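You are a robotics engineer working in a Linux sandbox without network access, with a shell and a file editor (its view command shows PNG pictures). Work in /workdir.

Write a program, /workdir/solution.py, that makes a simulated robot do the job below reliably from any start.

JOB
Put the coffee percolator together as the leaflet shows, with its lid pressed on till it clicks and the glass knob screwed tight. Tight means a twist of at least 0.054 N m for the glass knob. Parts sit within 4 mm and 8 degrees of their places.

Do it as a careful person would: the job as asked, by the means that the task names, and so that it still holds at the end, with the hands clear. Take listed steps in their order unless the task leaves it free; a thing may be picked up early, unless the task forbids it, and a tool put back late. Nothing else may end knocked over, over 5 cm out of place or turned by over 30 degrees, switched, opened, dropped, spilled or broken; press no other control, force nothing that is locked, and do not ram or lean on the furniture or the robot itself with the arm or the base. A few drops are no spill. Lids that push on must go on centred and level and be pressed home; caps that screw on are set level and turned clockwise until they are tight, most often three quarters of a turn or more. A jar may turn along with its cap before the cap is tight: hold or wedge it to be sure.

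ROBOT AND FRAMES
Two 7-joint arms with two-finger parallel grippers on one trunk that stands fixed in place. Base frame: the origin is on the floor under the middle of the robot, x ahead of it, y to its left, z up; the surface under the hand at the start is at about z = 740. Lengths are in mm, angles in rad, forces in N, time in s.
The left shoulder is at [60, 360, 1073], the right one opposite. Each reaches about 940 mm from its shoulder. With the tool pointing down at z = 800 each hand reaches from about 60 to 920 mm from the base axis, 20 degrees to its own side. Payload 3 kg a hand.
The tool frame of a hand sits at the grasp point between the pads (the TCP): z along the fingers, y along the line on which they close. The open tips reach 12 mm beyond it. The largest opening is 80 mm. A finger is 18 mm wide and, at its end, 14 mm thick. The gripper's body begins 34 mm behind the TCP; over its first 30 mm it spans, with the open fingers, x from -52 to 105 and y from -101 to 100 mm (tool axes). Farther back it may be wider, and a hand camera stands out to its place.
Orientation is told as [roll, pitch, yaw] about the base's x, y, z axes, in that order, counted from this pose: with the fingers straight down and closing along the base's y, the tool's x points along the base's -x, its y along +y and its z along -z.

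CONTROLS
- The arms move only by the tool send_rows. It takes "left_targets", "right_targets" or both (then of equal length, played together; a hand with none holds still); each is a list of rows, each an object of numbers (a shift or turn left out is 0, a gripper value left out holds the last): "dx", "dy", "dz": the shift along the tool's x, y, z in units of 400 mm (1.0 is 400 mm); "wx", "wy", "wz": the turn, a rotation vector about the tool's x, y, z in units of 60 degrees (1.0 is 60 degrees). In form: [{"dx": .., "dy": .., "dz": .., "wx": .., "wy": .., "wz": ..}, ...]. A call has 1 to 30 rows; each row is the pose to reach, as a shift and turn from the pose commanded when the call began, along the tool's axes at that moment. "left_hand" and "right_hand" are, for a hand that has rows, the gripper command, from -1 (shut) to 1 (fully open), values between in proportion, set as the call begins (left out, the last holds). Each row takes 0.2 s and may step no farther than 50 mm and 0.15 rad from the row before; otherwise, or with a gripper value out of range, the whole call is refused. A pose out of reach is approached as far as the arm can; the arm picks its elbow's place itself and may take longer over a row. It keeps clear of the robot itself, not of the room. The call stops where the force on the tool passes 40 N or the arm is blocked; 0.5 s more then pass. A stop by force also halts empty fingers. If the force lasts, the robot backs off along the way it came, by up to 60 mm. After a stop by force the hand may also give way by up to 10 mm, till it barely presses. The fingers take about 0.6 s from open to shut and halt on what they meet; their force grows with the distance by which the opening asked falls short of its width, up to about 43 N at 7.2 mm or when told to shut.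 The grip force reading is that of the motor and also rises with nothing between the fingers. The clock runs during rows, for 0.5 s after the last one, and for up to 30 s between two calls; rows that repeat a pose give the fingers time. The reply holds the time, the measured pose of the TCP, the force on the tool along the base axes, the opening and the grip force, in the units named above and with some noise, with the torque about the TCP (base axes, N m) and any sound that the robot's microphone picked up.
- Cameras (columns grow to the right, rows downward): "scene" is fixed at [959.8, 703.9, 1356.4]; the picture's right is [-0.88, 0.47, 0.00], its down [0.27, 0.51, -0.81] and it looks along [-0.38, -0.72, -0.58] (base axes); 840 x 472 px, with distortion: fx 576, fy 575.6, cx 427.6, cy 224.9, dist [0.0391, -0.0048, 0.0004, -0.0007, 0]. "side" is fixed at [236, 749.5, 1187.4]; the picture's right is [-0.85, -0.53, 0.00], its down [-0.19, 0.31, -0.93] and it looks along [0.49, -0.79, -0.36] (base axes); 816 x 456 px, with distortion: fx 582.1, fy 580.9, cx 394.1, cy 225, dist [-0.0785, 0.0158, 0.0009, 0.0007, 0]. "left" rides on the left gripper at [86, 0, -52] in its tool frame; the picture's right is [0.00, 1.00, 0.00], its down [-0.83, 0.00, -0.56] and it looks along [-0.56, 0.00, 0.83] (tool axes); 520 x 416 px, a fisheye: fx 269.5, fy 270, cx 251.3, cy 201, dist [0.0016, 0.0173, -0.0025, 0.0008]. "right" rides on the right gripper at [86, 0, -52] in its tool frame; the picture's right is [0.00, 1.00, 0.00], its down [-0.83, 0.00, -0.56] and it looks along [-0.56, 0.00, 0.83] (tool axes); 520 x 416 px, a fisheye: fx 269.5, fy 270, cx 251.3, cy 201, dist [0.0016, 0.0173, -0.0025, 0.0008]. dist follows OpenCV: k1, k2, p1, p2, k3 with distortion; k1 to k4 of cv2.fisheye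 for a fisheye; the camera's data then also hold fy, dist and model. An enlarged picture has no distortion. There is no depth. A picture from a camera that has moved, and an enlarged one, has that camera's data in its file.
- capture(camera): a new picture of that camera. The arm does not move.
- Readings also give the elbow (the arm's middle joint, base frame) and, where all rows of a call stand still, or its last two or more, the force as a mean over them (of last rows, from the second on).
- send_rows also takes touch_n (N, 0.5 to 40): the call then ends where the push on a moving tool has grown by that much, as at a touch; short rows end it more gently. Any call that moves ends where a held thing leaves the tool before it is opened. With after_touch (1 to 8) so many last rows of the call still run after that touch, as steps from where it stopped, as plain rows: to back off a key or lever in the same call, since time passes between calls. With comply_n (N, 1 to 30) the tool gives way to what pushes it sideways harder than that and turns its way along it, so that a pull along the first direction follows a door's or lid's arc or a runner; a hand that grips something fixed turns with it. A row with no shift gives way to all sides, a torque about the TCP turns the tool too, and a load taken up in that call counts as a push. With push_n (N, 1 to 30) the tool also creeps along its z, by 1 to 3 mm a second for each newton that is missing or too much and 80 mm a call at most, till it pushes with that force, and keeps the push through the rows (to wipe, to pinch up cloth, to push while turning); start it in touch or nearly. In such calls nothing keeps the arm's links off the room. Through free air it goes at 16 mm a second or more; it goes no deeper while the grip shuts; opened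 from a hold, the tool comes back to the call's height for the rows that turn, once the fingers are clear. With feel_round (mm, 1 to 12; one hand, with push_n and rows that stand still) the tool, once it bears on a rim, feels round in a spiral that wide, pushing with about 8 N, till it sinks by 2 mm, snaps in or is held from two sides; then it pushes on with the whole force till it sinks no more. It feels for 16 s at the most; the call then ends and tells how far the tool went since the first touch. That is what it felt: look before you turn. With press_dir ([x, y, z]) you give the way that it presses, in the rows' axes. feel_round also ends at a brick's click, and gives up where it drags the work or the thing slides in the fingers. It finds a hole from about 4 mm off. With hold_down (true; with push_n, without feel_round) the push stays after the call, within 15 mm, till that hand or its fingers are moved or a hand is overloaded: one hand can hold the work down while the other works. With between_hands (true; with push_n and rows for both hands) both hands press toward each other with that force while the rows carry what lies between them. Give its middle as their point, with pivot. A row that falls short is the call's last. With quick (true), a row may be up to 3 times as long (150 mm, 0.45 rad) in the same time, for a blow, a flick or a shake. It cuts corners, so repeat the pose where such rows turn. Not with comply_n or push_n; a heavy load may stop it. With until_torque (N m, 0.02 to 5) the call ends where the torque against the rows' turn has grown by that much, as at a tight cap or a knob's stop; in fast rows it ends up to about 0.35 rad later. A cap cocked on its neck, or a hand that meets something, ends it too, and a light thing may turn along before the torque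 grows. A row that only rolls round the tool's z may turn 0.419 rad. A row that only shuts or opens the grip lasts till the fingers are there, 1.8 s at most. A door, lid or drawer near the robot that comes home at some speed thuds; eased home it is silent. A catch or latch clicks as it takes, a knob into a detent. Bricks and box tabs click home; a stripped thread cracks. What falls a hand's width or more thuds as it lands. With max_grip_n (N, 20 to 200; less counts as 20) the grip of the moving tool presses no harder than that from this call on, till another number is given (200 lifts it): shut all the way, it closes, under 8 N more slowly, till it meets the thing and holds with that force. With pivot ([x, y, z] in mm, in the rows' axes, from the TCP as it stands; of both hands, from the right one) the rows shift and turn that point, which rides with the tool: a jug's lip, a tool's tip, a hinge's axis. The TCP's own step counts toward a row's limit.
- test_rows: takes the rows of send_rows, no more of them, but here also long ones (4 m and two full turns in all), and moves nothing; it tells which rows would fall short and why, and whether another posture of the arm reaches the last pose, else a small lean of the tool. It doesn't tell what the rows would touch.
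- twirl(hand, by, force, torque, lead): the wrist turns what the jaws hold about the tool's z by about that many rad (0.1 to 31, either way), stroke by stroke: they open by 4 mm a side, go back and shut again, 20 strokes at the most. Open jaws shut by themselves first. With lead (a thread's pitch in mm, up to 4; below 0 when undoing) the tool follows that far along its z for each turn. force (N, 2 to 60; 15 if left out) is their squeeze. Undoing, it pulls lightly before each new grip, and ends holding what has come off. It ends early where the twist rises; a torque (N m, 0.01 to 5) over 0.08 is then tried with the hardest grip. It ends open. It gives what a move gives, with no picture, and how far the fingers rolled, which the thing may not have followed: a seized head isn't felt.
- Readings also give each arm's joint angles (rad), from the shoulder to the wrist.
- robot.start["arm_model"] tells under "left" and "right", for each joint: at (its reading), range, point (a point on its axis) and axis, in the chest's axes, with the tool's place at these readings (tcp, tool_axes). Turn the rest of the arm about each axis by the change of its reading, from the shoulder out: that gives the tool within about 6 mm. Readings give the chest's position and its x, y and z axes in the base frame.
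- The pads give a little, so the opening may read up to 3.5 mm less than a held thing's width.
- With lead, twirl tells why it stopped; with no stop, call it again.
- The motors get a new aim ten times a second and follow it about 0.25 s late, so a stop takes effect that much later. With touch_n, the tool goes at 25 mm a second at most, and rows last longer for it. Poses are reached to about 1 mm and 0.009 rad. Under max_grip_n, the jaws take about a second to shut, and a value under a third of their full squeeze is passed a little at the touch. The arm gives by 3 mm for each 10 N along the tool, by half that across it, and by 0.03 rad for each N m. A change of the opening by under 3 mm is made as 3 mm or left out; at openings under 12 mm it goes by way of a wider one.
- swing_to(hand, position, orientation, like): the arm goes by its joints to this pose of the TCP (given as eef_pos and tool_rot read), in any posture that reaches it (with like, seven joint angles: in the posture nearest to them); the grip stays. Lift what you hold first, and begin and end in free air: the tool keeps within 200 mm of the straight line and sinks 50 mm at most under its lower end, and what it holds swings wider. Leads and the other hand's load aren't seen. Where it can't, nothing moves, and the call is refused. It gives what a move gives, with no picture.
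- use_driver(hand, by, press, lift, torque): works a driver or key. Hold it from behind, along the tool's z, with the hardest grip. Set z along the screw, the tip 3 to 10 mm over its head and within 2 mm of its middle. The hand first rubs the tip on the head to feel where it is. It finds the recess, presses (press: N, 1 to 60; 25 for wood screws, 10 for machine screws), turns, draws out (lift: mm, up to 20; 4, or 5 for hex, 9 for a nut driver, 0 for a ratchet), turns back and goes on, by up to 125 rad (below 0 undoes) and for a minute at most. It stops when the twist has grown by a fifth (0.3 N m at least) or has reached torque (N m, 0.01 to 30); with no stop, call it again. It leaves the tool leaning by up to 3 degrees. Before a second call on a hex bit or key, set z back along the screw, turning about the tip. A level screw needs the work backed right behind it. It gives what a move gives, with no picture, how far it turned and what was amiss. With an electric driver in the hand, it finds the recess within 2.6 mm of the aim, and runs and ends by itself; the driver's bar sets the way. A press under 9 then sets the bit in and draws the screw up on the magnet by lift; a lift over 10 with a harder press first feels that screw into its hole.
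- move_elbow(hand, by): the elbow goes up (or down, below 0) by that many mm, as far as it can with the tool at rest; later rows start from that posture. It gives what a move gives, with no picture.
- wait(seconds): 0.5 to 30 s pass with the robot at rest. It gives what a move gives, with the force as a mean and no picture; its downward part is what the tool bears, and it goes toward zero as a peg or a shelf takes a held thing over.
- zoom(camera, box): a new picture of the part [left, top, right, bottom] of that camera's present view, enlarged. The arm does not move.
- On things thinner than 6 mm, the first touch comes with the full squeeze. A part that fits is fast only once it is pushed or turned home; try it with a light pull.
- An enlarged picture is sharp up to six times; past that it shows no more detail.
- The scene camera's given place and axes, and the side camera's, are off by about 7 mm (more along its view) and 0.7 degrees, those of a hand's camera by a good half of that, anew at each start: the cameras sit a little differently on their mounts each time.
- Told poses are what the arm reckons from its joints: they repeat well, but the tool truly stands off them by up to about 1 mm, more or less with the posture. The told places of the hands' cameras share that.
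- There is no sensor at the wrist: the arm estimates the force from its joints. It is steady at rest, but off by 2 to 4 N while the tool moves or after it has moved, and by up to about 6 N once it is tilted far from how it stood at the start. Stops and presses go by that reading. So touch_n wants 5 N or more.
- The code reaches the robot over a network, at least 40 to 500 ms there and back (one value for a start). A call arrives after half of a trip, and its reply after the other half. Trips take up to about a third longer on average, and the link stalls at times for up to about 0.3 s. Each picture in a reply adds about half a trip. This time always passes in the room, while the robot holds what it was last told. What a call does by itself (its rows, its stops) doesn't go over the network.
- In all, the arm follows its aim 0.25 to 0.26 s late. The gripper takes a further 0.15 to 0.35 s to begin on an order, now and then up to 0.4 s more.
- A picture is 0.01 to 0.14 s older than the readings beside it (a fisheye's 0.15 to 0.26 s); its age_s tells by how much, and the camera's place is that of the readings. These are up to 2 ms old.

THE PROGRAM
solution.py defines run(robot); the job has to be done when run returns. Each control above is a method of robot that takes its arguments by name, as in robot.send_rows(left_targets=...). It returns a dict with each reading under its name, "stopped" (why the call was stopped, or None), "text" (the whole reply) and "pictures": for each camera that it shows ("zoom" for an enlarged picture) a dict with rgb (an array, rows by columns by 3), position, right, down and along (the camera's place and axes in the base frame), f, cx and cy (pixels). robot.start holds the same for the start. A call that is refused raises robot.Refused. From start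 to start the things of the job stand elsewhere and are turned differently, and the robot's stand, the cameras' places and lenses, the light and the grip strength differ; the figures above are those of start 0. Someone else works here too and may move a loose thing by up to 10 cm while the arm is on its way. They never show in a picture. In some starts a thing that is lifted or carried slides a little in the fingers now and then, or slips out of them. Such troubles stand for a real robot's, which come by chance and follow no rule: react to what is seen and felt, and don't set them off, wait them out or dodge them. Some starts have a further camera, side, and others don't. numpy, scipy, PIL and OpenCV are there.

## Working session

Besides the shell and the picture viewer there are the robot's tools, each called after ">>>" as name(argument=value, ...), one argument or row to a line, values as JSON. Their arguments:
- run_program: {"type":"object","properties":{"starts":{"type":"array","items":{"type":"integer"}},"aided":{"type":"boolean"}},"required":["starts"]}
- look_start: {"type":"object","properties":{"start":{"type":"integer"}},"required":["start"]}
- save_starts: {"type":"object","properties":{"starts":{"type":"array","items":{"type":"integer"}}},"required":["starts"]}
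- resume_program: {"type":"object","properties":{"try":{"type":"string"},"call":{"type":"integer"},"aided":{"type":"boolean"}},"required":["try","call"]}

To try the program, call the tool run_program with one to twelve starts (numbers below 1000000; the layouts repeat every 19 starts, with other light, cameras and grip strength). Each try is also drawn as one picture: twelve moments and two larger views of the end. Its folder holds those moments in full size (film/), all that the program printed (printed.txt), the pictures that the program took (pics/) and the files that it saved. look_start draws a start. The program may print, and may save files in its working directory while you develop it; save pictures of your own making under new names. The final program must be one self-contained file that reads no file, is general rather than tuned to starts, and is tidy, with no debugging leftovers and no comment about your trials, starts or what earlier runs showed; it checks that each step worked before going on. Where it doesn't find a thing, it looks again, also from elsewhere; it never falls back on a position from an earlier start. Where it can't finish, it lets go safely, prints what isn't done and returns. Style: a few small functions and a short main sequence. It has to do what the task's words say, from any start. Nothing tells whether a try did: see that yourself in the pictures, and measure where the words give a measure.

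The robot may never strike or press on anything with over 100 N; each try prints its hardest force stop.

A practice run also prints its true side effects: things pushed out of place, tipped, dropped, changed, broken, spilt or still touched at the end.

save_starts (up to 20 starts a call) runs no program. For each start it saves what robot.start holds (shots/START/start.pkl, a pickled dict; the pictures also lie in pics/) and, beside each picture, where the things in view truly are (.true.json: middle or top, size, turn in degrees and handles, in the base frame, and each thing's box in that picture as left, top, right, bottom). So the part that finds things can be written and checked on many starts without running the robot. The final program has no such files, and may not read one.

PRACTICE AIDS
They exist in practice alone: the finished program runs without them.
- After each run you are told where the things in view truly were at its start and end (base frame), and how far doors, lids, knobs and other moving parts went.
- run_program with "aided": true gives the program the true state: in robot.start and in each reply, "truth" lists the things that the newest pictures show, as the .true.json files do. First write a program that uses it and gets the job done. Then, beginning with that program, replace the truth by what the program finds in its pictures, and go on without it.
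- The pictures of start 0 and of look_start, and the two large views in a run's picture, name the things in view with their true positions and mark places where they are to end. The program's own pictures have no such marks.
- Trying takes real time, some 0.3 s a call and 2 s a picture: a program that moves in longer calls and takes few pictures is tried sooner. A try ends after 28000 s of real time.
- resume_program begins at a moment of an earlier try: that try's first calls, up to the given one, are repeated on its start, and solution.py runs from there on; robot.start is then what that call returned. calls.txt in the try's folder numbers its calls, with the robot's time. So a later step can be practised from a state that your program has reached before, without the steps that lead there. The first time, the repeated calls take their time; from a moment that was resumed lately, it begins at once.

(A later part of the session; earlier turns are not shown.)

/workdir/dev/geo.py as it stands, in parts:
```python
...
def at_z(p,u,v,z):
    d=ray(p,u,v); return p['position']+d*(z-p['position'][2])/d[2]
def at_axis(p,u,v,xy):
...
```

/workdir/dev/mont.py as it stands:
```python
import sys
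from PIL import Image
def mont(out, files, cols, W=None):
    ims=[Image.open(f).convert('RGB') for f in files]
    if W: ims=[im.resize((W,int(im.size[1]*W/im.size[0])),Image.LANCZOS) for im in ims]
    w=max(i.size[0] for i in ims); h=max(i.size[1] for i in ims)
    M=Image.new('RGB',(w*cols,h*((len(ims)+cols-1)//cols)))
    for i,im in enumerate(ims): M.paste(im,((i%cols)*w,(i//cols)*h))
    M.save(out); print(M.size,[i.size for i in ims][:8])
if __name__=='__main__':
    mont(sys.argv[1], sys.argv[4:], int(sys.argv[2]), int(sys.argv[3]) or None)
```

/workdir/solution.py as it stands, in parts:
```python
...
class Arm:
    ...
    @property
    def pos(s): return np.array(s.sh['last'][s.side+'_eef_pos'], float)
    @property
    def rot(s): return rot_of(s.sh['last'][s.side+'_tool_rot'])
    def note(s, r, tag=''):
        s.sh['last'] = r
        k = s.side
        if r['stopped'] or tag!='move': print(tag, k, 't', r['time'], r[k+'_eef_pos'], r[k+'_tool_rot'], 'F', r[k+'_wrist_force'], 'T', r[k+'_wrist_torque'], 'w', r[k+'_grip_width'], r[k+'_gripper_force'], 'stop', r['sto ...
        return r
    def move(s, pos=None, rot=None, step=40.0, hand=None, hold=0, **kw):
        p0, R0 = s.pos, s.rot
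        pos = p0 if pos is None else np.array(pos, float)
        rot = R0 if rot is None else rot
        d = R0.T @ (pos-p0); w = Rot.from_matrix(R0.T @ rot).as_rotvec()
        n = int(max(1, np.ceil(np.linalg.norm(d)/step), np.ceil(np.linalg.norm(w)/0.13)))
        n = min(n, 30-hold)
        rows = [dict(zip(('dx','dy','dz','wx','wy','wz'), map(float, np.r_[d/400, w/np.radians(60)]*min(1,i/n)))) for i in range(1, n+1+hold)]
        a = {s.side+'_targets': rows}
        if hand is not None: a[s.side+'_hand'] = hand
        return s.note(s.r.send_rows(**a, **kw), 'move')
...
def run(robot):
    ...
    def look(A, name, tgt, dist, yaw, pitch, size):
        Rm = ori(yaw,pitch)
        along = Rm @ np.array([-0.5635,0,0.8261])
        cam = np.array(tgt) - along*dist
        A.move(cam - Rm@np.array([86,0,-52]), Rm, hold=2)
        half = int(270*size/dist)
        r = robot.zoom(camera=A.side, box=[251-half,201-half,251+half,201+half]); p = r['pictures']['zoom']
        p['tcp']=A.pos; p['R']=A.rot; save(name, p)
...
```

```bash
cd /workdir; cat > dev/fitgeo.py <<'EOF'
import numpy as np, cv2, pickle, sys
from scipy.optimize import least_squares
from scipy.spatial.transform import Rotation as Rot
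np.set_printoptions(precision=2,suppress=True,linewidth=150)
def load(n): return pickle.load(open(n,'rb'))
def cam(p,c):
    A=np.array([p['right'],p['down'],p['along']]).T
    return p['position']+A@c[:3], A@Rot.from_rotvec(c[3:6]/100).as_matrix(), p['f']*(1+(c[6]/100 if len(c)>6 else 0))
def proj(p,c,X):
    o,A,f=cam(p,c); q=(X-o)@A
    return q[...,:2]/q[...,2:]*f+[p['cx'],p['cy']]
def back(p,c,uv,z):
    o,A,f=cam(p,c); d=np.c_[(uv-[p['cx'],p['cy']])/f,np.ones(len(uv))]@A.T
    return o+d*((z-o[2])/d[:,2])[:,None]
def edges(p,c,C,r,w,sign):
    th=np.linspace(0,2*np.pi,90,endpoint=False); U=np.c_[np.cos(th),np.sin(th),0*th]
    dr=np.arange(-w,w+.01,0.05)
    uv=proj(p,c,C+U[:,None]*(r+dr)[None,:,None]).astype(np.float32)
    im=cv2.GaussianBlur(p['rgb'].astype(np.float32),(0,0),1.0)
    prof=cv2.remap(im,uv[...,0],uv[...,1],cv2.INTER_CUBIC)
    g=prof[:,4:]-prof[:,:-4]
    s=np.linalg.norm(g,axis=2) if sign==0 else sign*g.sum(2)/1.7
    k=s.argmax(1); ok=(k>0)&(k<s.shape[1]-1)&(s.max(1)>3)
    return uv[np.arange(90),k+2][ok].astype(float)
def search(p,c,C,r):
    best=(-1,)
    for sc in (0.94,0.97,1,1.03,1.06):
        g=np.arange(-75,75.1,0.75); X=C+np.dstack([*np.meshgrid(g,g),np.zeros((len(g),len(g)))])
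        uv=proj(p,c,X).astype(np.float32); im=cv2.remap(cv2.GaussianBlur(p['rgb'].astype(np.float32),(0,0),2),uv[...,0],uv[...,1],1,borderMode=cv2.BORDER_REPLICATE)
        gx,gy=cv2.Sobel(im,-1,1,0)/8,cv2.Sobel(im,-1,0,1)/8
        z=((gx+1j*gy)**2).sum(2); z/=np.abs(z)+30
        n=int(r*sc/.75)+3; kx,ky=np.meshgrid(np.arange(-n,n+1),np.arange(-n,n+1)); K=np.exp(-(np.hypot(kx,ky)-r*sc/.75)**2); K/=K.sum(); a=2*np.arctan2(ky,kx)
        S=cv2.filter2D(z.real.astype(np.float32),-1,K*np.cos(a))+cv2.filter2D(z.imag.astype(np.float32),-1,K*np.sin(a))
        i=np.unravel_index(S.argmax(),S.shape)
        if S[i]>best[0]: best=(S[i],X[i],sc)
    return best
M=dict(plate=[(42.5,747,0),(4.6,759,1)],lid=[(50,754,0),(16.5,776,0),(12,776,1)],
 stem=[(42,747,0)],basket=[(42,790,-1),(40.3,790,1),(7.5,788,-1),(4.6,788,1)],pot=[(48,875,1),(50,875,0)])
TR={2:dict(plate=(627,-240),lid=(757,-275),stem=(639,329),basket=(761,349),pot=(762,28)),4:dict(plate=(582,-113),lid=(711,-151),stem=(584,399),basket=(707,382),pot=(683,116))}
for st in (2,4):
  for names in (['plate','lid'],['basket','stem','pot']):
   for NF in (6,7):
    P={n:[load(f'runs/004_start{st}/{n}{i}.pkl') for i in range(6)] for n in names}
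    # initial: main circle per view
    c=np.zeros(NF); obs=[]
    for n in names:
        r,h,s=M[n][0]
        for p in P[n]:
            sc,C,k=search(p,c,np.r_[TR[st][n],h],r)
            th=np.linspace(0,6.28,30); obs.append((n,0,p,proj(p,c,C+r*k*np.c_[np.cos(th),np.sin(th),0*th])))
    x0=np.r_[c,np.concatenate([np.r_[TR[st][n],np.array(M[n])[:,:2].ravel()] for n in names])]
    def unpack(x):
        o=NF; D={}
        for n in names: k=2+2*len(M[n]); D[n]=(x[o:o+2],x[o+2:o+k].reshape(-1,2)); o+=k
        return x[:NF],D
    def res(x,pri):
        c,D=unpack(x); out=[]
        for n,j,p,uv in obs:
            r,h=D[n][1][j]; out.append(np.linalg.norm(back(p,c,uv,h)[:,:2]-D[n][0],axis=1)-r)
        return np.concatenate(out+[(x-x0)[NF:]*pri,x[:NF]*0.01])
    x=least_squares(res,x0,args=(1,)).x
    for w,pri in ((2.5,1),(1.5,0.1),(0.8,0.001),(0.6,0.001)):
        c,D=unpack(x); obs=[]
        for n in names:
            for p in P[n]:
                for j,(r,h,s) in enumerate(M[n]):
                    r,h=D[n][1][j]; obs.append((n,j,p,edges(p,c,np.r_[D[n][0],h],r,w,s)))
        x=least_squares(res,x,args=(pri,),loss='cauchy',f_scale=0.25).x
    c,D=unpack(x); print('start',st,'cam',c,'med res',np.median(np.abs(res(x,0))))
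    for n in names: print('  ',n,D[n][0]-TR[st][n],D[n][1].ravel())
EOF
time python3 dev/fitgeo.py
```

```text
start 2 cam [ 0.53  6.33 -0.5  -0.15 -0.03 -0.37] med res 0.10217371681186904
   plate [0.42 0.87] [ 43.87 747.24   4.55 759.31]
   lid [0.43 1.09] [ 51.87 754.4   17.   776.4   12.35 776.45]
start 2 cam [ 0.49  6.36 -2.88 -0.14 -0.01 -0.4   0.83] med res 0.10335267678852977
   plate [0.42 0.86] [ 43.9  747.2    4.56 759.32]
   lid [0.43 1.08] [ 51.9  754.33  17.01 776.43  12.36 776.48]
start 2 cam [ 1.86  0.79 98.8  -0.48 -0.49 -0.77] med res 0.11310359210556586
   basket [-0.48  0.83] [ 27.9  786.52  26.66 786.54   4.88 786.56   2.99 786.55]
   stem [-0.53  0.81] [ 27.16 770.86]
   pot [3.01 1.54] [ 27.31 876.31  27.27 876.38]
start 2 cam [  1.52   0.68 106.3   -0.55  -0.32  -0.89  -3.93] med res 0.11209476977551347
   basket [-0.48  0.83] [ 27.84 786.61  26.61 786.62   4.88 786.53   2.99 786.51]
   stem [-0.48  0.83] [ 27.33 770.71]
   pot [2.91 1.45] [ 26.7  876.55  26.62 876.68]
start 4 cam [-1.51  0.14  2.86 -0.16  0.64  0.72] med res 0.08827472775080736
   plate [ 0.16 -0.33] [ 43.71 746.75   4.55 758.71]
   lid [ 0.19 -0.63] [ 51.63 753.89  16.91 775.79  12.3  775.82]
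start 4 cam [-1.56  0.21 -4.22 -0.13  0.64  0.74  2.92] med res 0.09140061180124448
   plate [ 0.16 -0.33] [ 43.59 746.59   4.54 758.7 ]
   lid [ 0.18 -0.62] [ 51.51 753.67  16.89 775.76  12.28 775.8 ]
start 4 cam [-1.7  -0.11 -1.77 -0.45  0.18 -0.39] med res 0.09504539953971758
   basket [-0.26 -1.21] [ 44.13 790.29  42.15 790.29   7.74 790.33   4.68 790.28]
   stem [ 0.03 -0.91] [ 43.1  745.33]
   pot [ 1.82 -8.36] [ 49.96 874.96  52.08 874.9 ]
start 4 cam [-1.73 -0.06 -2.49 -0.43  0.19 -0.4   0.24] med res 0.09352623128758575
   basket [-0.26 -1.22] [ 44.13 790.29  42.16 790.27   7.74 790.33   4.69 790.3 ]
   stem [ 0.01 -0.91] [ 43.07 745.36]
   pot [ 1.81 -8.37] [ 49.98 874.98  52.11 874.9 ]
real	0m21.232s
user	0m33.723s
sys	0m0.535s
```

```bash
cd /workdir; cat > dev/v1.py <<'EOF'
from collections import namedtuple
import cv2
import numpy as np
from scipy.optimize import least_squares
from scipy.spatial.transform import Rotation
np.set_printoptions(precision=2, suppress=True, linewidth=160)

UP = np.array([0.0, 0.0, 1.0])
DOWN = np.diag([-1.0, 1.0, -1.0])
CAMERA_AT = np.array([86.0, 0.0, -52.0])
CAMERA_AXES = np.array([[0, 1, 0], [-0.826, 0, -0.5635], [-0.5635, 0, 0.826]]).T
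Part = namedtuple("Part", "name height rings")
POT = Part("pot", 135, [(50, 135, 1), (52.1, 135, 0)])
STEM = Part("stem", 133, [(43, 1.5, 0)])
BASKET = Part("basket", 46, [(44, 46, -1), (42.1, 46, 1), (7.7, 46, -1), (4.65, 46, 1)])
PLATE = Part("plate", 15, [(43.8, 3, 0), (4.55, 15, 1)])
LID = Part("lid", 32, [(51.8, 10, 0), (17, 32, 0), (12.35, 32, 1)])

def tool_axes(yaw=0.0, pitch=0.0, roll=0.0):
    return Rotation.from_euler("xyz", [roll, pitch, yaw]).as_matrix() @ DOWN

def unit(v):
    return v / np.linalg.norm(v, axis=-1, keepdims=True)

class View:
    def __init__(self, picture, mount):
        self.picture = picture
        told = np.column_stack([picture[k] for k in ("right", "down", "along")])
        self.origin = picture["position"] + told @ mount[:3]
        self.axes = told @ Rotation.from_rotvec(mount[3:] / 100).as_matrix()
        self.centre = np.array([picture["cx"], picture["cy"]])
        self.focal = np.array([picture["f"], picture.get("fy", picture["f"])])
    def pixels(self, points):
        q = (points - self.origin) @ self.axes
        if self.picture.get("model") != "fisheye":
            return q[..., :2] / q[..., 2:] * self.focal + self.centre
        off = np.linalg.norm(q[..., :2], axis=-1, keepdims=True) + 1e-9
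        angle = np.arctan2(off, q[..., 2:])
        angle = angle * np.polyval([*self.picture["dist"][3::-1], 1], angle ** 2)
        return q[..., :2] / off * angle * self.focal + self.centre
    def rays(self, pixels):
        return np.c_[(pixels - self.centre) / self.focal, np.ones(len(pixels))] @ self.axes.T
    def colours(self, points, blur=1.0):
        uv = self.pixels(points).astype(np.float32)
        image = cv2.GaussianBlur(self.picture["rgb"].astype(np.float32), (0, 0), blur)
        return cv2.remap(image, uv[..., 0], uv[..., 1], cv2.INTER_LINEAR, borderMode=cv2.BORDER_REPLICATE)

def ring_score(view, part, around, span, cell):
    n = int((span + part.rings[0][0]) / cell) + 4
    grid = np.dstack([*np.meshgrid(*[np.arange(-n, n + 1) * cell] * 2), np.zeros((2 * n + 1,) * 2)]) + around
    blur = max(0.6, 0.6 * cell * view.focal[0] / np.linalg.norm(around - view.origin))
    total = 0
    for radius, height, _ in part.rings:
        top = view.colours(grid + height * UP, blur)
        grain = ((cv2.Sobel(top, -1, 1, 0) + 1j * cv2.Sobel(top, -1, 0, 1)) ** 2).sum(2) / 64
        grain /= np.abs(grain) + 40
        m = int(radius / cell) + 3
        x, y = np.meshgrid(*[np.arange(-m, m + 1)] * 2)
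        ring = np.exp(-(np.hypot(x, y) - radius / cell) ** 2)
        ring = ring / ring.sum() * np.exp(2j * np.arctan2(y, x))
        total = total + radius ** 0.5 * (cv2.filter2D(grain.real, -1, ring.real) + cv2.filter2D(grain.imag, -1, ring.imag))
    total /= sum(r ** 0.5 for r, _, _ in part.rings)
    total[np.linalg.norm(grid - around, axis=2) > span] = -1
    return total, grid

def coarse(view, part, around, span, cell=1.0, depths=(0,)):
    best = (-1, around)
    for d in depths:
        score, grid = ring_score(view, part, around + d * unit(around - view.origin), span, cell)
        k = np.unravel_index(score.argmax(), score.shape)
        best = max(best, (score[k], grid[k]), key=lambda b: b[0])
    return best

def circle(axis, count=90):
    a = unit(np.cross([0, 1, 0], axis))
    turn = np.linspace(0, 2 * np.pi, count, endpoint=False)[:, None]
    return a * np.cos(turn) + np.cross(axis, a) * np.sin(turn)

def edge_pixels(view, ring, foot, axis, width):
    radius, height, sign = ring
    points = foot + height * axis + circle(axis)[:, None] * (radius + np.arange(-width, width, 0.05))[:, None]
    profile = view.colours(points)
    step = profile[:, 6:] - profile[:, :-6]
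    strength = sign * step.mean(2) if sign else np.abs(step).mean(2)
    k = strength.argmax(1)
    clear = (k > 0) & (k < strength.shape[1] - 1) & (strength.max(1) > 3)
    return view.pixels(points[np.arange(len(k)), k + 3][clear])

def misses(view, ring, pixels, foot, axis):
    rays, middle = view.rays(pixels), foot + ring[1] * axis
    hits = view.origin + rays * ((middle - view.origin) @ axis / (rays @ axis))[:, None]
    return np.linalg.norm(hits - middle, axis=1) - ring[0]

def fit(view, part, foot, axis=UP, stiff=3.0):
    pose = lambda x: (x[:3], unit(axis + [x[3] / 100, x[4] / 100, 0]))
    x = np.r_[foot, 0, 0]
    for width in (2.5, 1.5, 0.8, 0.8):
        edges = [edge_pixels(view, ring, *pose(x), width) for ring in part.rings]
        errors = lambda x: [misses(view, ring, e, *pose(x)) for ring, e in zip(part.rings, edges)]
        x = least_squares(lambda x: np.concatenate(errors(x) + [(x[:3] - foot) * 0.01, x[3:] * 0.03]), x, loss="cauchy", f_scale=0.25).x
    return *pose(x), [round(np.sum(np.abs(e) < 0.3) / 90, 2) for e in errors(x)], edges

class Arm:
    def __init__(self, robot, side):
        self.robot, self.side, self.mount = robot, side, np.zeros(6)
        self.read(robot.start)
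        self.aim = self.pos, self.axes
    def read(self, reply):
        self.reply = reply
        self.pos = np.array(reply[self.side + "_eef_pos"])
        self.axes = tool_axes(*reply[self.side + "_tool_rot"][::-1])
        self.width = reply[self.side + "_grip_width"]
        self.force = np.array(reply[self.side + "_wrist_force"])
        return reply
    def show(self, tag):
        r, k = self.reply, self.side
        extra = [l for l in r['text'].split('\n') if not l.startswith(('left', 'right', 'chest', 'time'))]
        print(tag, 't', r['time'], self.pos, r[k+'_tool_rot'], 'F', self.force, 'T', r[k+'_wrist_torque'], 'w', self.width, r[k+'_gripper_force'], r['stopped'], extra)
    def move(self, pos=None, axes=None, step=40.0, rest=1, opening=None, **options):
        start, frame = self.aim
        self.aim = (start if pos is None else np.array(pos, float), frame if axes is None else axes)
        shift = frame.T @ (self.aim[0] - start)
        turn = Rotation.from_matrix(frame.T @ self.aim[1]).as_rotvec()
        count = int(min(30 - rest, max(1, np.ceil(np.linalg.norm(shift) / step), np.ceil(np.linalg.norm(turn) / 0.13))))
        whole = np.r_[shift / 400, turn / np.radians(60)]
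        options[self.side + "_targets"] = [dict(zip(("dx", "dy", "dz", "wx", "wy", "wz"), (whole * min(1, i / count)).tolist())) for i in range(1, count + rest + 1)]
        if opening is not None:
            options[self.side + "_hand"] = opening / 40 - 1
        self.read(self.robot.send_rows(**options))
        if self.reply["stopped"] or np.linalg.norm(self.pos - self.aim[0]) > 2.5:
            self.aim = self.pos, self.aim[1]
        return self.reply
    def zoom(self, point, size):
        q = (point - self.pos - self.axes @ CAMERA_AT) @ self.axes @ CAMERA_AXES
        lens = self.robot.start["pictures"][self.side]
        off = np.hypot(*q[:2]) + 1e-9
        middle = q[:2] / off * np.arctan2(off, q[2]) * lens["f"] + [lens["cx"], lens["cy"]]
        half = max(44, lens["f"] * np.arctan(size / np.linalg.norm(q)))
        box = np.clip(np.r_[middle - half, middle + half], 0, [519, 415] * 2)
        return View(self.robot.zoom(camera=self.side, box=[int(b) for b in box])["pictures"]["zoom"], self.mount)
    def face(self, point, distance, axes, aside=(0, 0)):
        sight = axes @ CAMERA_AXES @ unit(np.r_[aside, 1.0])
        self.move(point - distance * sight - axes @ CAMERA_AT, axes)

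def calibrate(arm, part, foot):
    shots = []
    for yaw, pitch, roll, dist, aside in ((0, 0, 0, 260, (0, 0)), (0.9, 0, 0.35, 240, (0.25, -0.2)), (0.5, 0.2, -0.3, 300, (-0.3, 0)), (-0.9, 0, -0.35, 240, (-0.25, -0.2)), (-0.5, -0.1, 0.3, 300, (0.3, -0.3))):
        top = foot + part.rings[0][1] * UP
        arm.face(top, dist, tool_axes(yaw, pitch, roll), aside)
        view = arm.zoom(top, 72)
        score, seen = coarse(view, part, foot, 25, depths=(-8, 0, 8))
        seen, axis, share, edges = fit(view, part, seen)
        print('cal', part.name, round(score, 2), seen, axis, share, np.linalg.norm(arm.pos-arm.aim[0]))
        shots.append((view.picture, edges))
    def errors(x):
        return np.concatenate([misses(View(p, x[:6]), ring, e, x[6:], UP) for p, edges in shots for ring, e in zip(part.rings, edges)] + [x[:6] * 0.02])
    x = least_squares(errors, np.r_[np.zeros(6), foot], loss="soft_l1", f_scale=0.3).x
    arm.mount = x[:6]
    print('mount', arm.mount, 'foot', x[6:], 'truth', foot, 'res', np.median(np.abs(errors(x))))
    return x[6:]

def truth(r):
    t = r['truth']['things'] if isinstance(r['truth'], dict) else r['truth']
    return {x['name'].split()[-1]: x for x in t}
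def true_foot(r, name):
    t = truth(r)[name]
    return np.r_[t['centre'][:2], t['foot_top_z'][0]]
def tell(robot, *names):
    T = truth(robot.capture(camera='scene'))
    print('TRUTH', {n: (T[n]['centre'], T[n]['foot_top_z'], T[n]['tilt'], T[n]['yaw']) for n in names if n in T})

def locate(arm, part, foot, dist=230):
    top = foot + part.rings[0][1] * UP
    arm.face(top, dist, tool_axes(), (0, -0.25))
    view = arm.zoom(top, 72)
    score, seen = coarse(view, part, foot, 25)
    seen, axis, share, _ = fit(view, part, seen)
    print('locate', part.name, round(score, 2), seen, axis, share, 'guess', foot)
    return seen
EOF
cat dev/v1.py > solution.py; cat >> solution.py <<'EOF'
def run(robot):
    L, R = Arm(robot, 'left'), Arm(robot, 'right')
    F = {n: true_foot(robot.start, n) for n in ('pot','stem','basket','plate','lid','knob')}
    R.move([550,-300,1020], tool_axes())
    calibrate(R, PLATE, F['plate'])
    R.move([550,-300,1020], tool_axes())
    L.move([600,300,1050], tool_axes())
    calibrate(L, BASKET, F['basket'])
    L.move([600,300,1050], tool_axes())
    KNOB = Part('knob', 34, None)
    for arm, part, grip, op in ((L, STEM, 121, 30), (L, BASKET, 43, 35), (R, PLATE, 16.5, 35), (R, LID, 34, 55), (R, KNOB, 25, 50)):
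        print('-----', part.name)
        pot = locate(arm, POT, F['pot'], 200)
        if part is not STEM: arm.zoom(pot + 135*UP, 25)
        arm.move(np.r_[F[part.name][:2], 980])
        foot = locate(arm, part, F[part.name], 280 if part is STEM else 200) if part.rings else F['knob']
        arm.move(foot + (grip + 40) * UP, tool_axes(), opening=op)
        arm.move(foot + grip * UP, step=8, touch_n=8); arm.show('down')
        arm.move(opening=0, rest=5); arm.show('shut')
        held = foot - arm.pos
        arm.move(arm.aim[0] + 30 * UP, step=10); arm.show('lift')
        arm.zoom(arm.pos + held + (part.height * 0.5) * UP, 70 if part.rings else 30)
        arm.move(np.r_[arm.aim[0][:2], 895 - held[2]], step=25)
        arm.move(np.r_[pot[:2] - held[:2], 895 - held[2] + (15 if part is KNOB else 0)], step=25); arm.show('over')
        robot.capture(camera=arm.side)
        tell(robot, 'pot', part.name)
        arm.move(arm.aim[0] - 170 * UP * (1 if part is STEM else 0.6), step=6, touch_n=6); arm.show('touch')
        print('foot at', arm.pos + held - pot)
        robot.capture(camera=arm.side)
        tell(robot, 'pot', part.name)
        if part is LID:
            for n in (10, 20, 28):
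                arm.move(rest=8, push_n=n); arm.show('push')
                tell(robot, 'pot', part.name)
        if part is KNOB:
            for k in range(2):
                arm.read(robot.twirl(hand=arm.side, by=12, force=20, torque=0.08, lead=2)); arm.show('twirl')
                tell(robot, 'pot', 'lid', part.name)
            arm.aim = arm.pos, arm.axes
        arm.move(opening=op - 5, rest=5); arm.show('open')
        arm.move(arm.aim[0] + 80 * UP, step=15); arm.show('up')
        tell(robot, 'pot', 'stem', 'basket', 'plate', 'lid', 'knob')
        if part is BASKET: arm.move([500, 350, 1050])
    locate(R, POT, F['pot'], 200)
    R.move([550,-300,1020], tool_axes())
EOF
```

```text
(no output)
```

>>> run_program(
  starts=[0],
  aided=true,
)

```text
start 0: the program ran to its end; ended at 216 s after 140 calls; force stops 0; side effects: none; picture: runs/005_start0/film.png
truly, at the start (base frame, mm): percolator pot middle [632.0, 116.0, 807.0], turned 159.0 degrees; pump stem middle [636.0, 326.0, 810.0], turned -91.0 degrees; coffee basket middle [760.0, 324.0, 767.0], turned -91.0 degrees; spreader plate middle [630.0, -162.0, 751.0], turned -95.0 degrees; percolator lid middle [756.0, -207.0, 760.0], turned -95.0 degrees; glass knob middle [630.0, -259.0, 761.0], turned -95.0 degrees; lid tray middle [695.0, -202.0, 745.0], turned -95.0 degrees; percolator leaflet middle [968.0, 3.0, 873.0], turned -95.0 degrees; pump tray middle [698.0, 325.0, 745.0], turned -91.0 degrees
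truly, at the end (base frame, mm): percolator pot middle [632.0, 116.0, 807.0], turned 159.0 degrees; pump stem middle [640.0, 112.0, 810.0], turned -92.0 degrees; coffee basket middle [663.0, 194.0, 783.0], turned -8.0 degrees; spreader plate middle [629.0, 136.0, 793.0], turned -157.0 degrees; percolator lid middle [828.0, 60.0, 756.0], turned -105.0 degrees; glass knob middle [641.0, 145.0, 764.0], turned 178.0 degrees; lid tray middle [695.0, -202.0, 745.0], turned -95.0 degrees; pump tray middle [698.0, 325.0, 745.0], turned -91.0 degrees
.6 -0.5] T [-0.17, 0.24, 0.07] w 28.6 43.6 None []
lift t 158.1 [ 629.7 -259.3  799.1] [0.002, 0.0, 0.0] F [ 1.2  0.7 -1. ] T [-0.33, 0.27, -0.08] w 28.6 42.9 None []
over t 164.1 [639.8 118.9 934.5] [0.002, 0.0, 0.0] F [ 2.1 -0.5 -1.6] T [-0.03, 0.31, -0.28] w 28.6 43.4 None []
TRUTH {'pot': ([632.0, 116.0, 807.0], [740.0, 875.0], 0, 159.0), 'knob': ([640.0, 119.0, 927.0], [910.0, 944.0], 0, -95.0)}
touch t 166.2 [640.7 119.  916.8] [0.002, 0.0, 0.0] F [ 0.6 -0.6 -1.4] T [-0.05, 0.01, 0.01] w 28.6 43.1 stopped in row 5 (right hand): the force on the tool changed by as much as was asked; the commanded pose now lies on the row's line, as far along as the tool got ["stopped in row 5 (right hand): the force on the tool changed by as much as was asked; the commanded pose now lies on the row's line, as far along as the tool got"]
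foot at [  0.39   0.29 155.96]
TRUTH {'pot': ([632.0, 116.0, 807.0], [740.0, 875.0], 0, 159.0), 'knob': ([641.0, 119.0, 909.0], [892.0, 926.0], 0, -95.0)}
twirl t 201.3 [640.7 119.3 915.1] [0.003, 0.0, 1.916] F [ 1.   0.2 -0.3] T [-0.2, 0.1, 0.01] w 0.6 0.1 the grip shut on nothing ['fingers rolled: 4.363', 'strokes: 2', 'stopped: the grip shut on nothing']
TRUTH {'pot': ([632.0, 116.0, 807.0], [740.0, 875.0], 0, 159.0), 'lid': ([828.0, 60.0, 756.0], [740.0, 772.0], 180, -105.0), 'knob': ([641.0, 145.0, 764.0], [742.0, 785.0], 77, 178.0)}
twirl t 203.6 [640.7 119.3 915.1] [0.003, 0.0, 1.916] F [ 1.   0.  -0.3] T [-0.2, 0.1, 0.01] w 0.6 0.0 the jaws are shut, and hold nothing ['fingers rolled: 0.0', 'strokes: 0', 'stopped: the jaws are shut, and hold nothing']
TRUTH {'pot': ([632.0, 116.0, 807.0], [740.0, 875.0], 0, 159.0), 'lid': ([828.0, 60.0, 756.0], [740.0, 772.0], 180, -105.0), 'knob': ([641.0, 145.0, 764.0], [742.0, 785.0], 77, 178.0)}
open t 206.3 [640.7 119.3 915.1] [0.003, 0.0, 1.916] F [ 1.   0.1 -0.2] T [-0.2, 0.1, 0.0] w 45.4 0.1 None []
up t 208.4 [641.2 119.5 995.7] [0.003, 0.0, 1.916] F [ 0.5 -0.3 -0.4] T [-0.17, 0.07, -0.09] w 45.4 0.1 None []
TRUTH {'pot': ([632.0, 116.0, 807.0], [740.0, 875.0], 0, 159.0), 'stem': ([640.0, 112.0, 810.0], [744.0, 877.0], 0, -92.0), 'basket': ([663.0, 194.0, 783.0], [737.0, 829.0], 90, -8.0), 'plate': ([629.0, 136.0, 793.0], [751.0, 836.0], 111, -157.0), 'lid': ([828.0, 60.0, 756.0], [740.0, 772.0], 180, -105.0), 'knob': ([641.0, 145.0, 764.0], [742.0, 785.0], 77, 178.0)}
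locate pot 0.51 [643.17 106.52 735.82] [-0.03  0.06  1.  ] [np.float64(0.5), np.float64(0.46)] guess [632. 116. 740.]
```

```bash
cd /workdir; sed -e 's/np.float64//g; s/stopped in row \([0-9]*\)[^[]*\[.*/STOP \1/; s/T \[[^]]*\]//' runs/005_start0/printed.txt | grep -v -E '^(down|open|up) ' | head -62 | cut -c1-210; ls runs/005_start0/pics/*.png | xargs -n1 basename | tr '\n' ' '
```

```text
cal plate 0.98 [ 627.06 -161.96  751.65] [-0.    0.01  1.  ] [(1.0), (1.0)] 0.5056678751908582
cal plate 0.93 [ 630.44 -165.99  750.5 ] [-0.01  0.    1.  ] [(0.99), (1.0)] 0.6335084797752116
cal plate 0.95 [ 627.27 -161.32  752.46] [-0.01  0.01  1.  ] [(1.0), (1.0)] 0.8206079586788375
cal plate 0.97 [ 630.92 -157.25  751.19] [0.   0.01 1.  ] [(1.0), (1.0)] 0.8589165145000448
cal plate 0.97 [ 626.49 -162.71  750.11] [-0.    0.01  1.  ] [(1.0), (1.0)] 0.495698042751504
mount [-2.65 -1.18  8.38  0.19  0.99 -0.08] foot [ 630.59 -162.38  743.43] truth [ 630. -162.  744.] res 0.09554188553840604
cal basket 0.88 [764.53 319.52 739.79] [0. 0. 1.] [(1.0), (0.76), (1.0), (1.0)] 0.36013886210741125
cal basket 0.82 [763.84 323.42 739.64] [0.   0.01 1.  ] [(1.0), (0.72), (0.74), (1.0)] 0.0
cal basket 0.92 [766.62 317.62 742.26] [0.01 0.   1.  ] [(0.93), (0.91), (1.0), (1.0)] 0.0
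cal basket 0.85 [757.97 318.32 742.44] [ 0.01 -0.    1.  ] [(0.99), (0.72), (0.67), (1.0)] 0.0
cal basket 0.88 [762.96 322.45 738.64] [0. 0. 1.] [(0.98), (0.81), (1.0), (1.0)] 0.0
mount [ 4.16  4.43 -7.89 -0.03 -0.15  1.55] foot [763.04 324.83 750.13] truth [760. 324. 744.] res 0.24233467985109058
----- stem
locate pot 0.8 [636.57 117.95 743.6 ] [ 0.05 -0.03  1.  ] [(0.53), (0.72)] guess [632. 116. 740.]
locate stem 0.73 [638.98 327.7  750.11] [ 0. -0.  1.] [(0.96)] guess [636. 326. 744.]
shut t 44.5 [638.5 322.9 870.6] [-0.056, 0.014, 0.058] F [0.2 0.4 0.3]  w 7.8 42.8 None []
lift t 45.9 [638.8 325.3 900.6] [-0.056, 0.014, 0.059] F [ 0.5 -1.3 -1.9]  w 7.8 43.8 None []
over t 50.4 [ 649.4  112.7 1027.2] [-0.057, 0.009, 0.057] F [0.2 1.4 0.6]  w 7.8 42.9 None []
TRUTH {'pot': ([632.0, 116.0, 807.0], [740.0, 875.0], 0, 159.0), 'stem': ([648.0, 110.0, 969.0], [900.0, 1039.0], 3, -93.0)}
touch t 53.0 [648.8 111.7 999.8] [-0.056, 0.009, 0.057] F [-0.1 -0.2  2.4]  w 7.8 43.4 STOP 7
foot at [ 12.71  -1.45 135.71]
TRUTH {'pot': ([632.0, 116.0, 807.0], [740.0, 875.0], 0, 159.0), 'stem': ([648.0, 109.0, 942.0], [873.0, 1011.0], 3, -93.0)}
TRUTH {'pot': ([632.0, 116.0, 807.0], [740.0, 875.0], 0, 159.0), 'stem': ([639.0, 113.0, 811.0], [744.0, 877.0], 0, -91.0), 'basket': ([760.0, 324.0, 767.0], [744.0, 790.0], 0, -91.0), 'plate': ([630.0, -162.0,
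----- basket
locate pot 0.76 [641.12 115.33 744.13] [ 0.   -0.01  1.  ] [(0.84), (0.93)] guess [632. 116. 740.]
locate basket 0.79 [762.45 325.85 749.88] [ 0.   -0.01  1.  ] [(1.0), (0.73), (0.46), (1.0)] guess [760. 324. 744.]
shut t 68.9 [762.3 323.5 793.2] [-0.054, 0.009, 0.058] F [-0.3  0.6  1.9]  w 13.3 42.7 None []
lift t 70.3 [762.3 324.6 822.9] [-0.055, 0.009, 0.058] F [-0.7  0.8 -0.2]  w 13.3 43.2 None []
over t 75.3 [654.7 106.  951.8] [-0.055, 0.009, 0.058] F [1.  0.1 0.8]  w 12.7 43.2 None []
TRUTH {'pot': ([632.0, 116.0, 807.0], [740.0, 875.0], 0, 159.0), 'basket': ([653.0, 104.0, 920.0], [894.0, 945.0], 3, -87.0)}
touch t 77.3 [654.9 104.8 932.1] [-0.055, 0.009, 0.058] F [-0.4  0.9  0.8]  w 12.7 43.2 STOP 5
foot at [ 13.93  -8.18 144.65]
TRUTH {'pot': ([632.0, 116.0, 807.0], [740.0, 875.0], 0, 159.0), 'basket': ([652.0, 103.0, 900.0], [875.0, 926.0], 3, -87.0)}
TRUTH {'pot': ([632.0, 116.0, 807.0], [740.0, 875.0], 0, 159.0), 'stem': ([639.0, 113.0, 810.0], [744.0, 877.0], 0, -91.0), 'basket': ([652.0, 101.0, 899.0], [874.0, 925.0], 2, -87.0), 'plate': ([630.0, -162.0,
----- plate
locate pot 0.46 [650.77 114.66 737.42] [-0.07 -0.02  1.  ] [(0.42), (0.22)] guess [632. 116. 740.]
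locate plate 0.95 [ 630.7  -162.45  743.77] [-0. -0.  1.] [(1.0), (1.0)] guess [ 630. -162.  744.]
shut t 98.2 [ 630.6 -162.8  760.4] [0.0, 0.004, 0.0] F [ 0.7 -1.   0.2]  w 14.1 43.3 None []
lift t 99.6 [ 630.2 -162.7  790.6] [0.0, 0.004, 0.0] F [ 1.3 -0.2 -1.5]  w 14.1 43.1 None []
over t 104.8 [650.2 113.8 911.4] [0.0, 0.004, 0.0] F [ 0.9 -0.7 -0.2]  w 14.1 43.0 None []
TRUTH {'pot': ([632.0, 116.0, 807.0], [740.0, 875.0], 0, 159.0), 'plate': ([649.0, 114.0, 902.0], [895.0, 910.0], 0, -93.0)}
touch t 107.0 [650.8 114.  893.1] [0.0, 0.004, 0.0] F [ 2.1  0.4 -0.2]  w 14.1 42.9 STOP 5
foot at [  0.13  -0.31 139.05]
TRUTH {'pot': ([632.0, 116.0, 807.0], [740.0, 875.0], 0, 159.0), 'plate': ([650.0, 114.0, 884.0], [876.0, 893.0], 1, -93.0)}
TRUTH {'pot': ([632.0, 116.0, 807.0], [740.0, 875.0], 0, 159.0), 'stem': ([639.0, 113.0, 810.0], [744.0, 877.0], 0, -92.0), 'basket': ([664.0, 189.0, 783.0], [738.0, 828.0], 90, 165.0), 'plate': ([650.0, 114.0,
----- lid
locate pot 0.54 [663.81 116.49 736.52] [-0.16 -0.03  0.99] [(0.38), (0.44)] guess [632. 116. 740.]
locate lid 0.81 [ 757.32 -208.29  743.31] [-0. -0.  1.] [(0.99), (0.93), (1.0)] guess [ 756. -207.  744.]
shut t 123.6 [ 756.7 -208.4  776.9] [0.0, 0.004, 0.0] F [ 0.3  0.9 -0.4]  w 30.9 43.3 None []
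lift t 125.0 [ 757.2 -208.3  807.5] [0.0, 0.004, 0.0] F [ 1.6 -0.9 -0.2]  w 30.9 42.8 None []
over t 130.5 [662.8 116.3 928.8] [0.0, 0.004, 0.0] F [-0.1 -1.4 -0.5]  w 30.9 43.3 None []
TRUTH {'pot': ([632.0, 116.0, 807.0], [740.0, 875.0], 0, 159.0), 'lid': ([662.0, 116.0, 912.0], [896.0, 928.0], 0, -90.0)}
touch t 132.5 [663.1 116.3 912.7] [0.0, 0.004, 0.0] F [ 2.1 -0.1 -0.4]  w 30.9 42.8 STOP 4
foot at [ -0.09  -0.08 142.59]
TRUTH {'pot': ([632.0, 116.0, 807.0], [740.0, 875.0], 0, 159.0), 'lid': ([662.0, 116.0, 896.0], [879.0, 912.0], 0, -90.0)}
push t 135.2 [663.5 116.5 912.5] [0.0, 0.007, 0.0] F [ 0.3 -1.6  9.3]  w 30.9 42.9 None []
TRUTH {'pot': ([632.0, 116.0, 807.0], [740.0, 875.0], 0, 159.0), 'lid': ([663.0, 117.0, 895.0], [879.0, 912.0], 1, -90.0)}
push t 137.8 [664.4 116.8 911.7] [0.004, 0.002, 0.0] F [ 0.9 -2.2 19.3]  w 30.9 42.7 None []
TRUTH {'pot': ([632.0, 116.0, 807.0], [740.0, 875.0], 0, 159.0), 'lid': ([663.0, 117.0, 895.0], [877.0, 913.0], 2, -90.0)}
push t 140.3 [664.8 117.  911.6] [0.002, 0.0, 0.0] F [-1.7 -4.9 28.9]  w 30.9 43.1 None []
TRUTH {'pot': ([632.0, 116.0, 807.0], [740.0, 875.0], 0, 159.0), 'lid': ([663.0, 117.0, 895.0], [876.0, 913.0], 3, -90.0)}
TRUTH {'pot': ([632.0, 116.0, 807.0], [740.0, 875.0], 0, 159.0), 'stem': ([640.0, 113.0, 810.0], [744.0, 877.0], 0, -92.0), 'basket': ([663.0, 194.0, 783.0], [737.0, 829.0], 90, -8.0), 'plate': ([645.0, 115.0, 
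000_left.png 000_right.png 000_scene.png 000_side.png 003_zoom.png 006_zoom.png 008_zoom.png 011_zoom.png 013_zoom.png 018_zoom.png 020_zoom.png 023_zoom.png 025_zoom.png 028_zoom.png 031_zoom.png 035_zoom.png 041_zoom.png 045_left.png 046_scene.png 048_left.png 049_scene.png 052_scene.png 054_zoom.png 055_zoom.png 059_zoom.png 065_zoom.png 069_left.png 070_scene.png 072_left.png 073_scene.png 076_scene.png 080_zoom.png 081_zoom.png 084_zoom.png 091_zoom.png 094_right.png 096_scene.png 098_right.png 099_scene.png 102_scene.png 104_zoom.png 105_zoom.png 108_zoom.png 115_zoom.png 118_right.png 119_scene.png 121_right.png 122_scene.png 124_scene.png 126_scene.png 128_scene.png 131_scene.png 133_zoom.png 134_zoom.png 141_zoom.png 145_right.png 146_scene.png 148_right.png 149_scene.png 152_scene.png 154_scene.png 157_scene.png 159_zoom.png 
```

```bash
cd /workdir/runs/005_start0/pics; python3 ../../../dev/mont.py ../../../dev/a.png 4 450 031_zoom.png 054_zoom.png 055_zoom.png 041_zoom.png 065_zoom.png 091_zoom.png 115_zoom.png 141_zoom.png 045_left.png 069_left.png 094_right.png 145_right.png
```

```text
(1800, 1350) [(450, 450), (450, 450), (450, 450), (450, 450), (450, 450), (450, 450), (450, 450), (450, 450)]
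```

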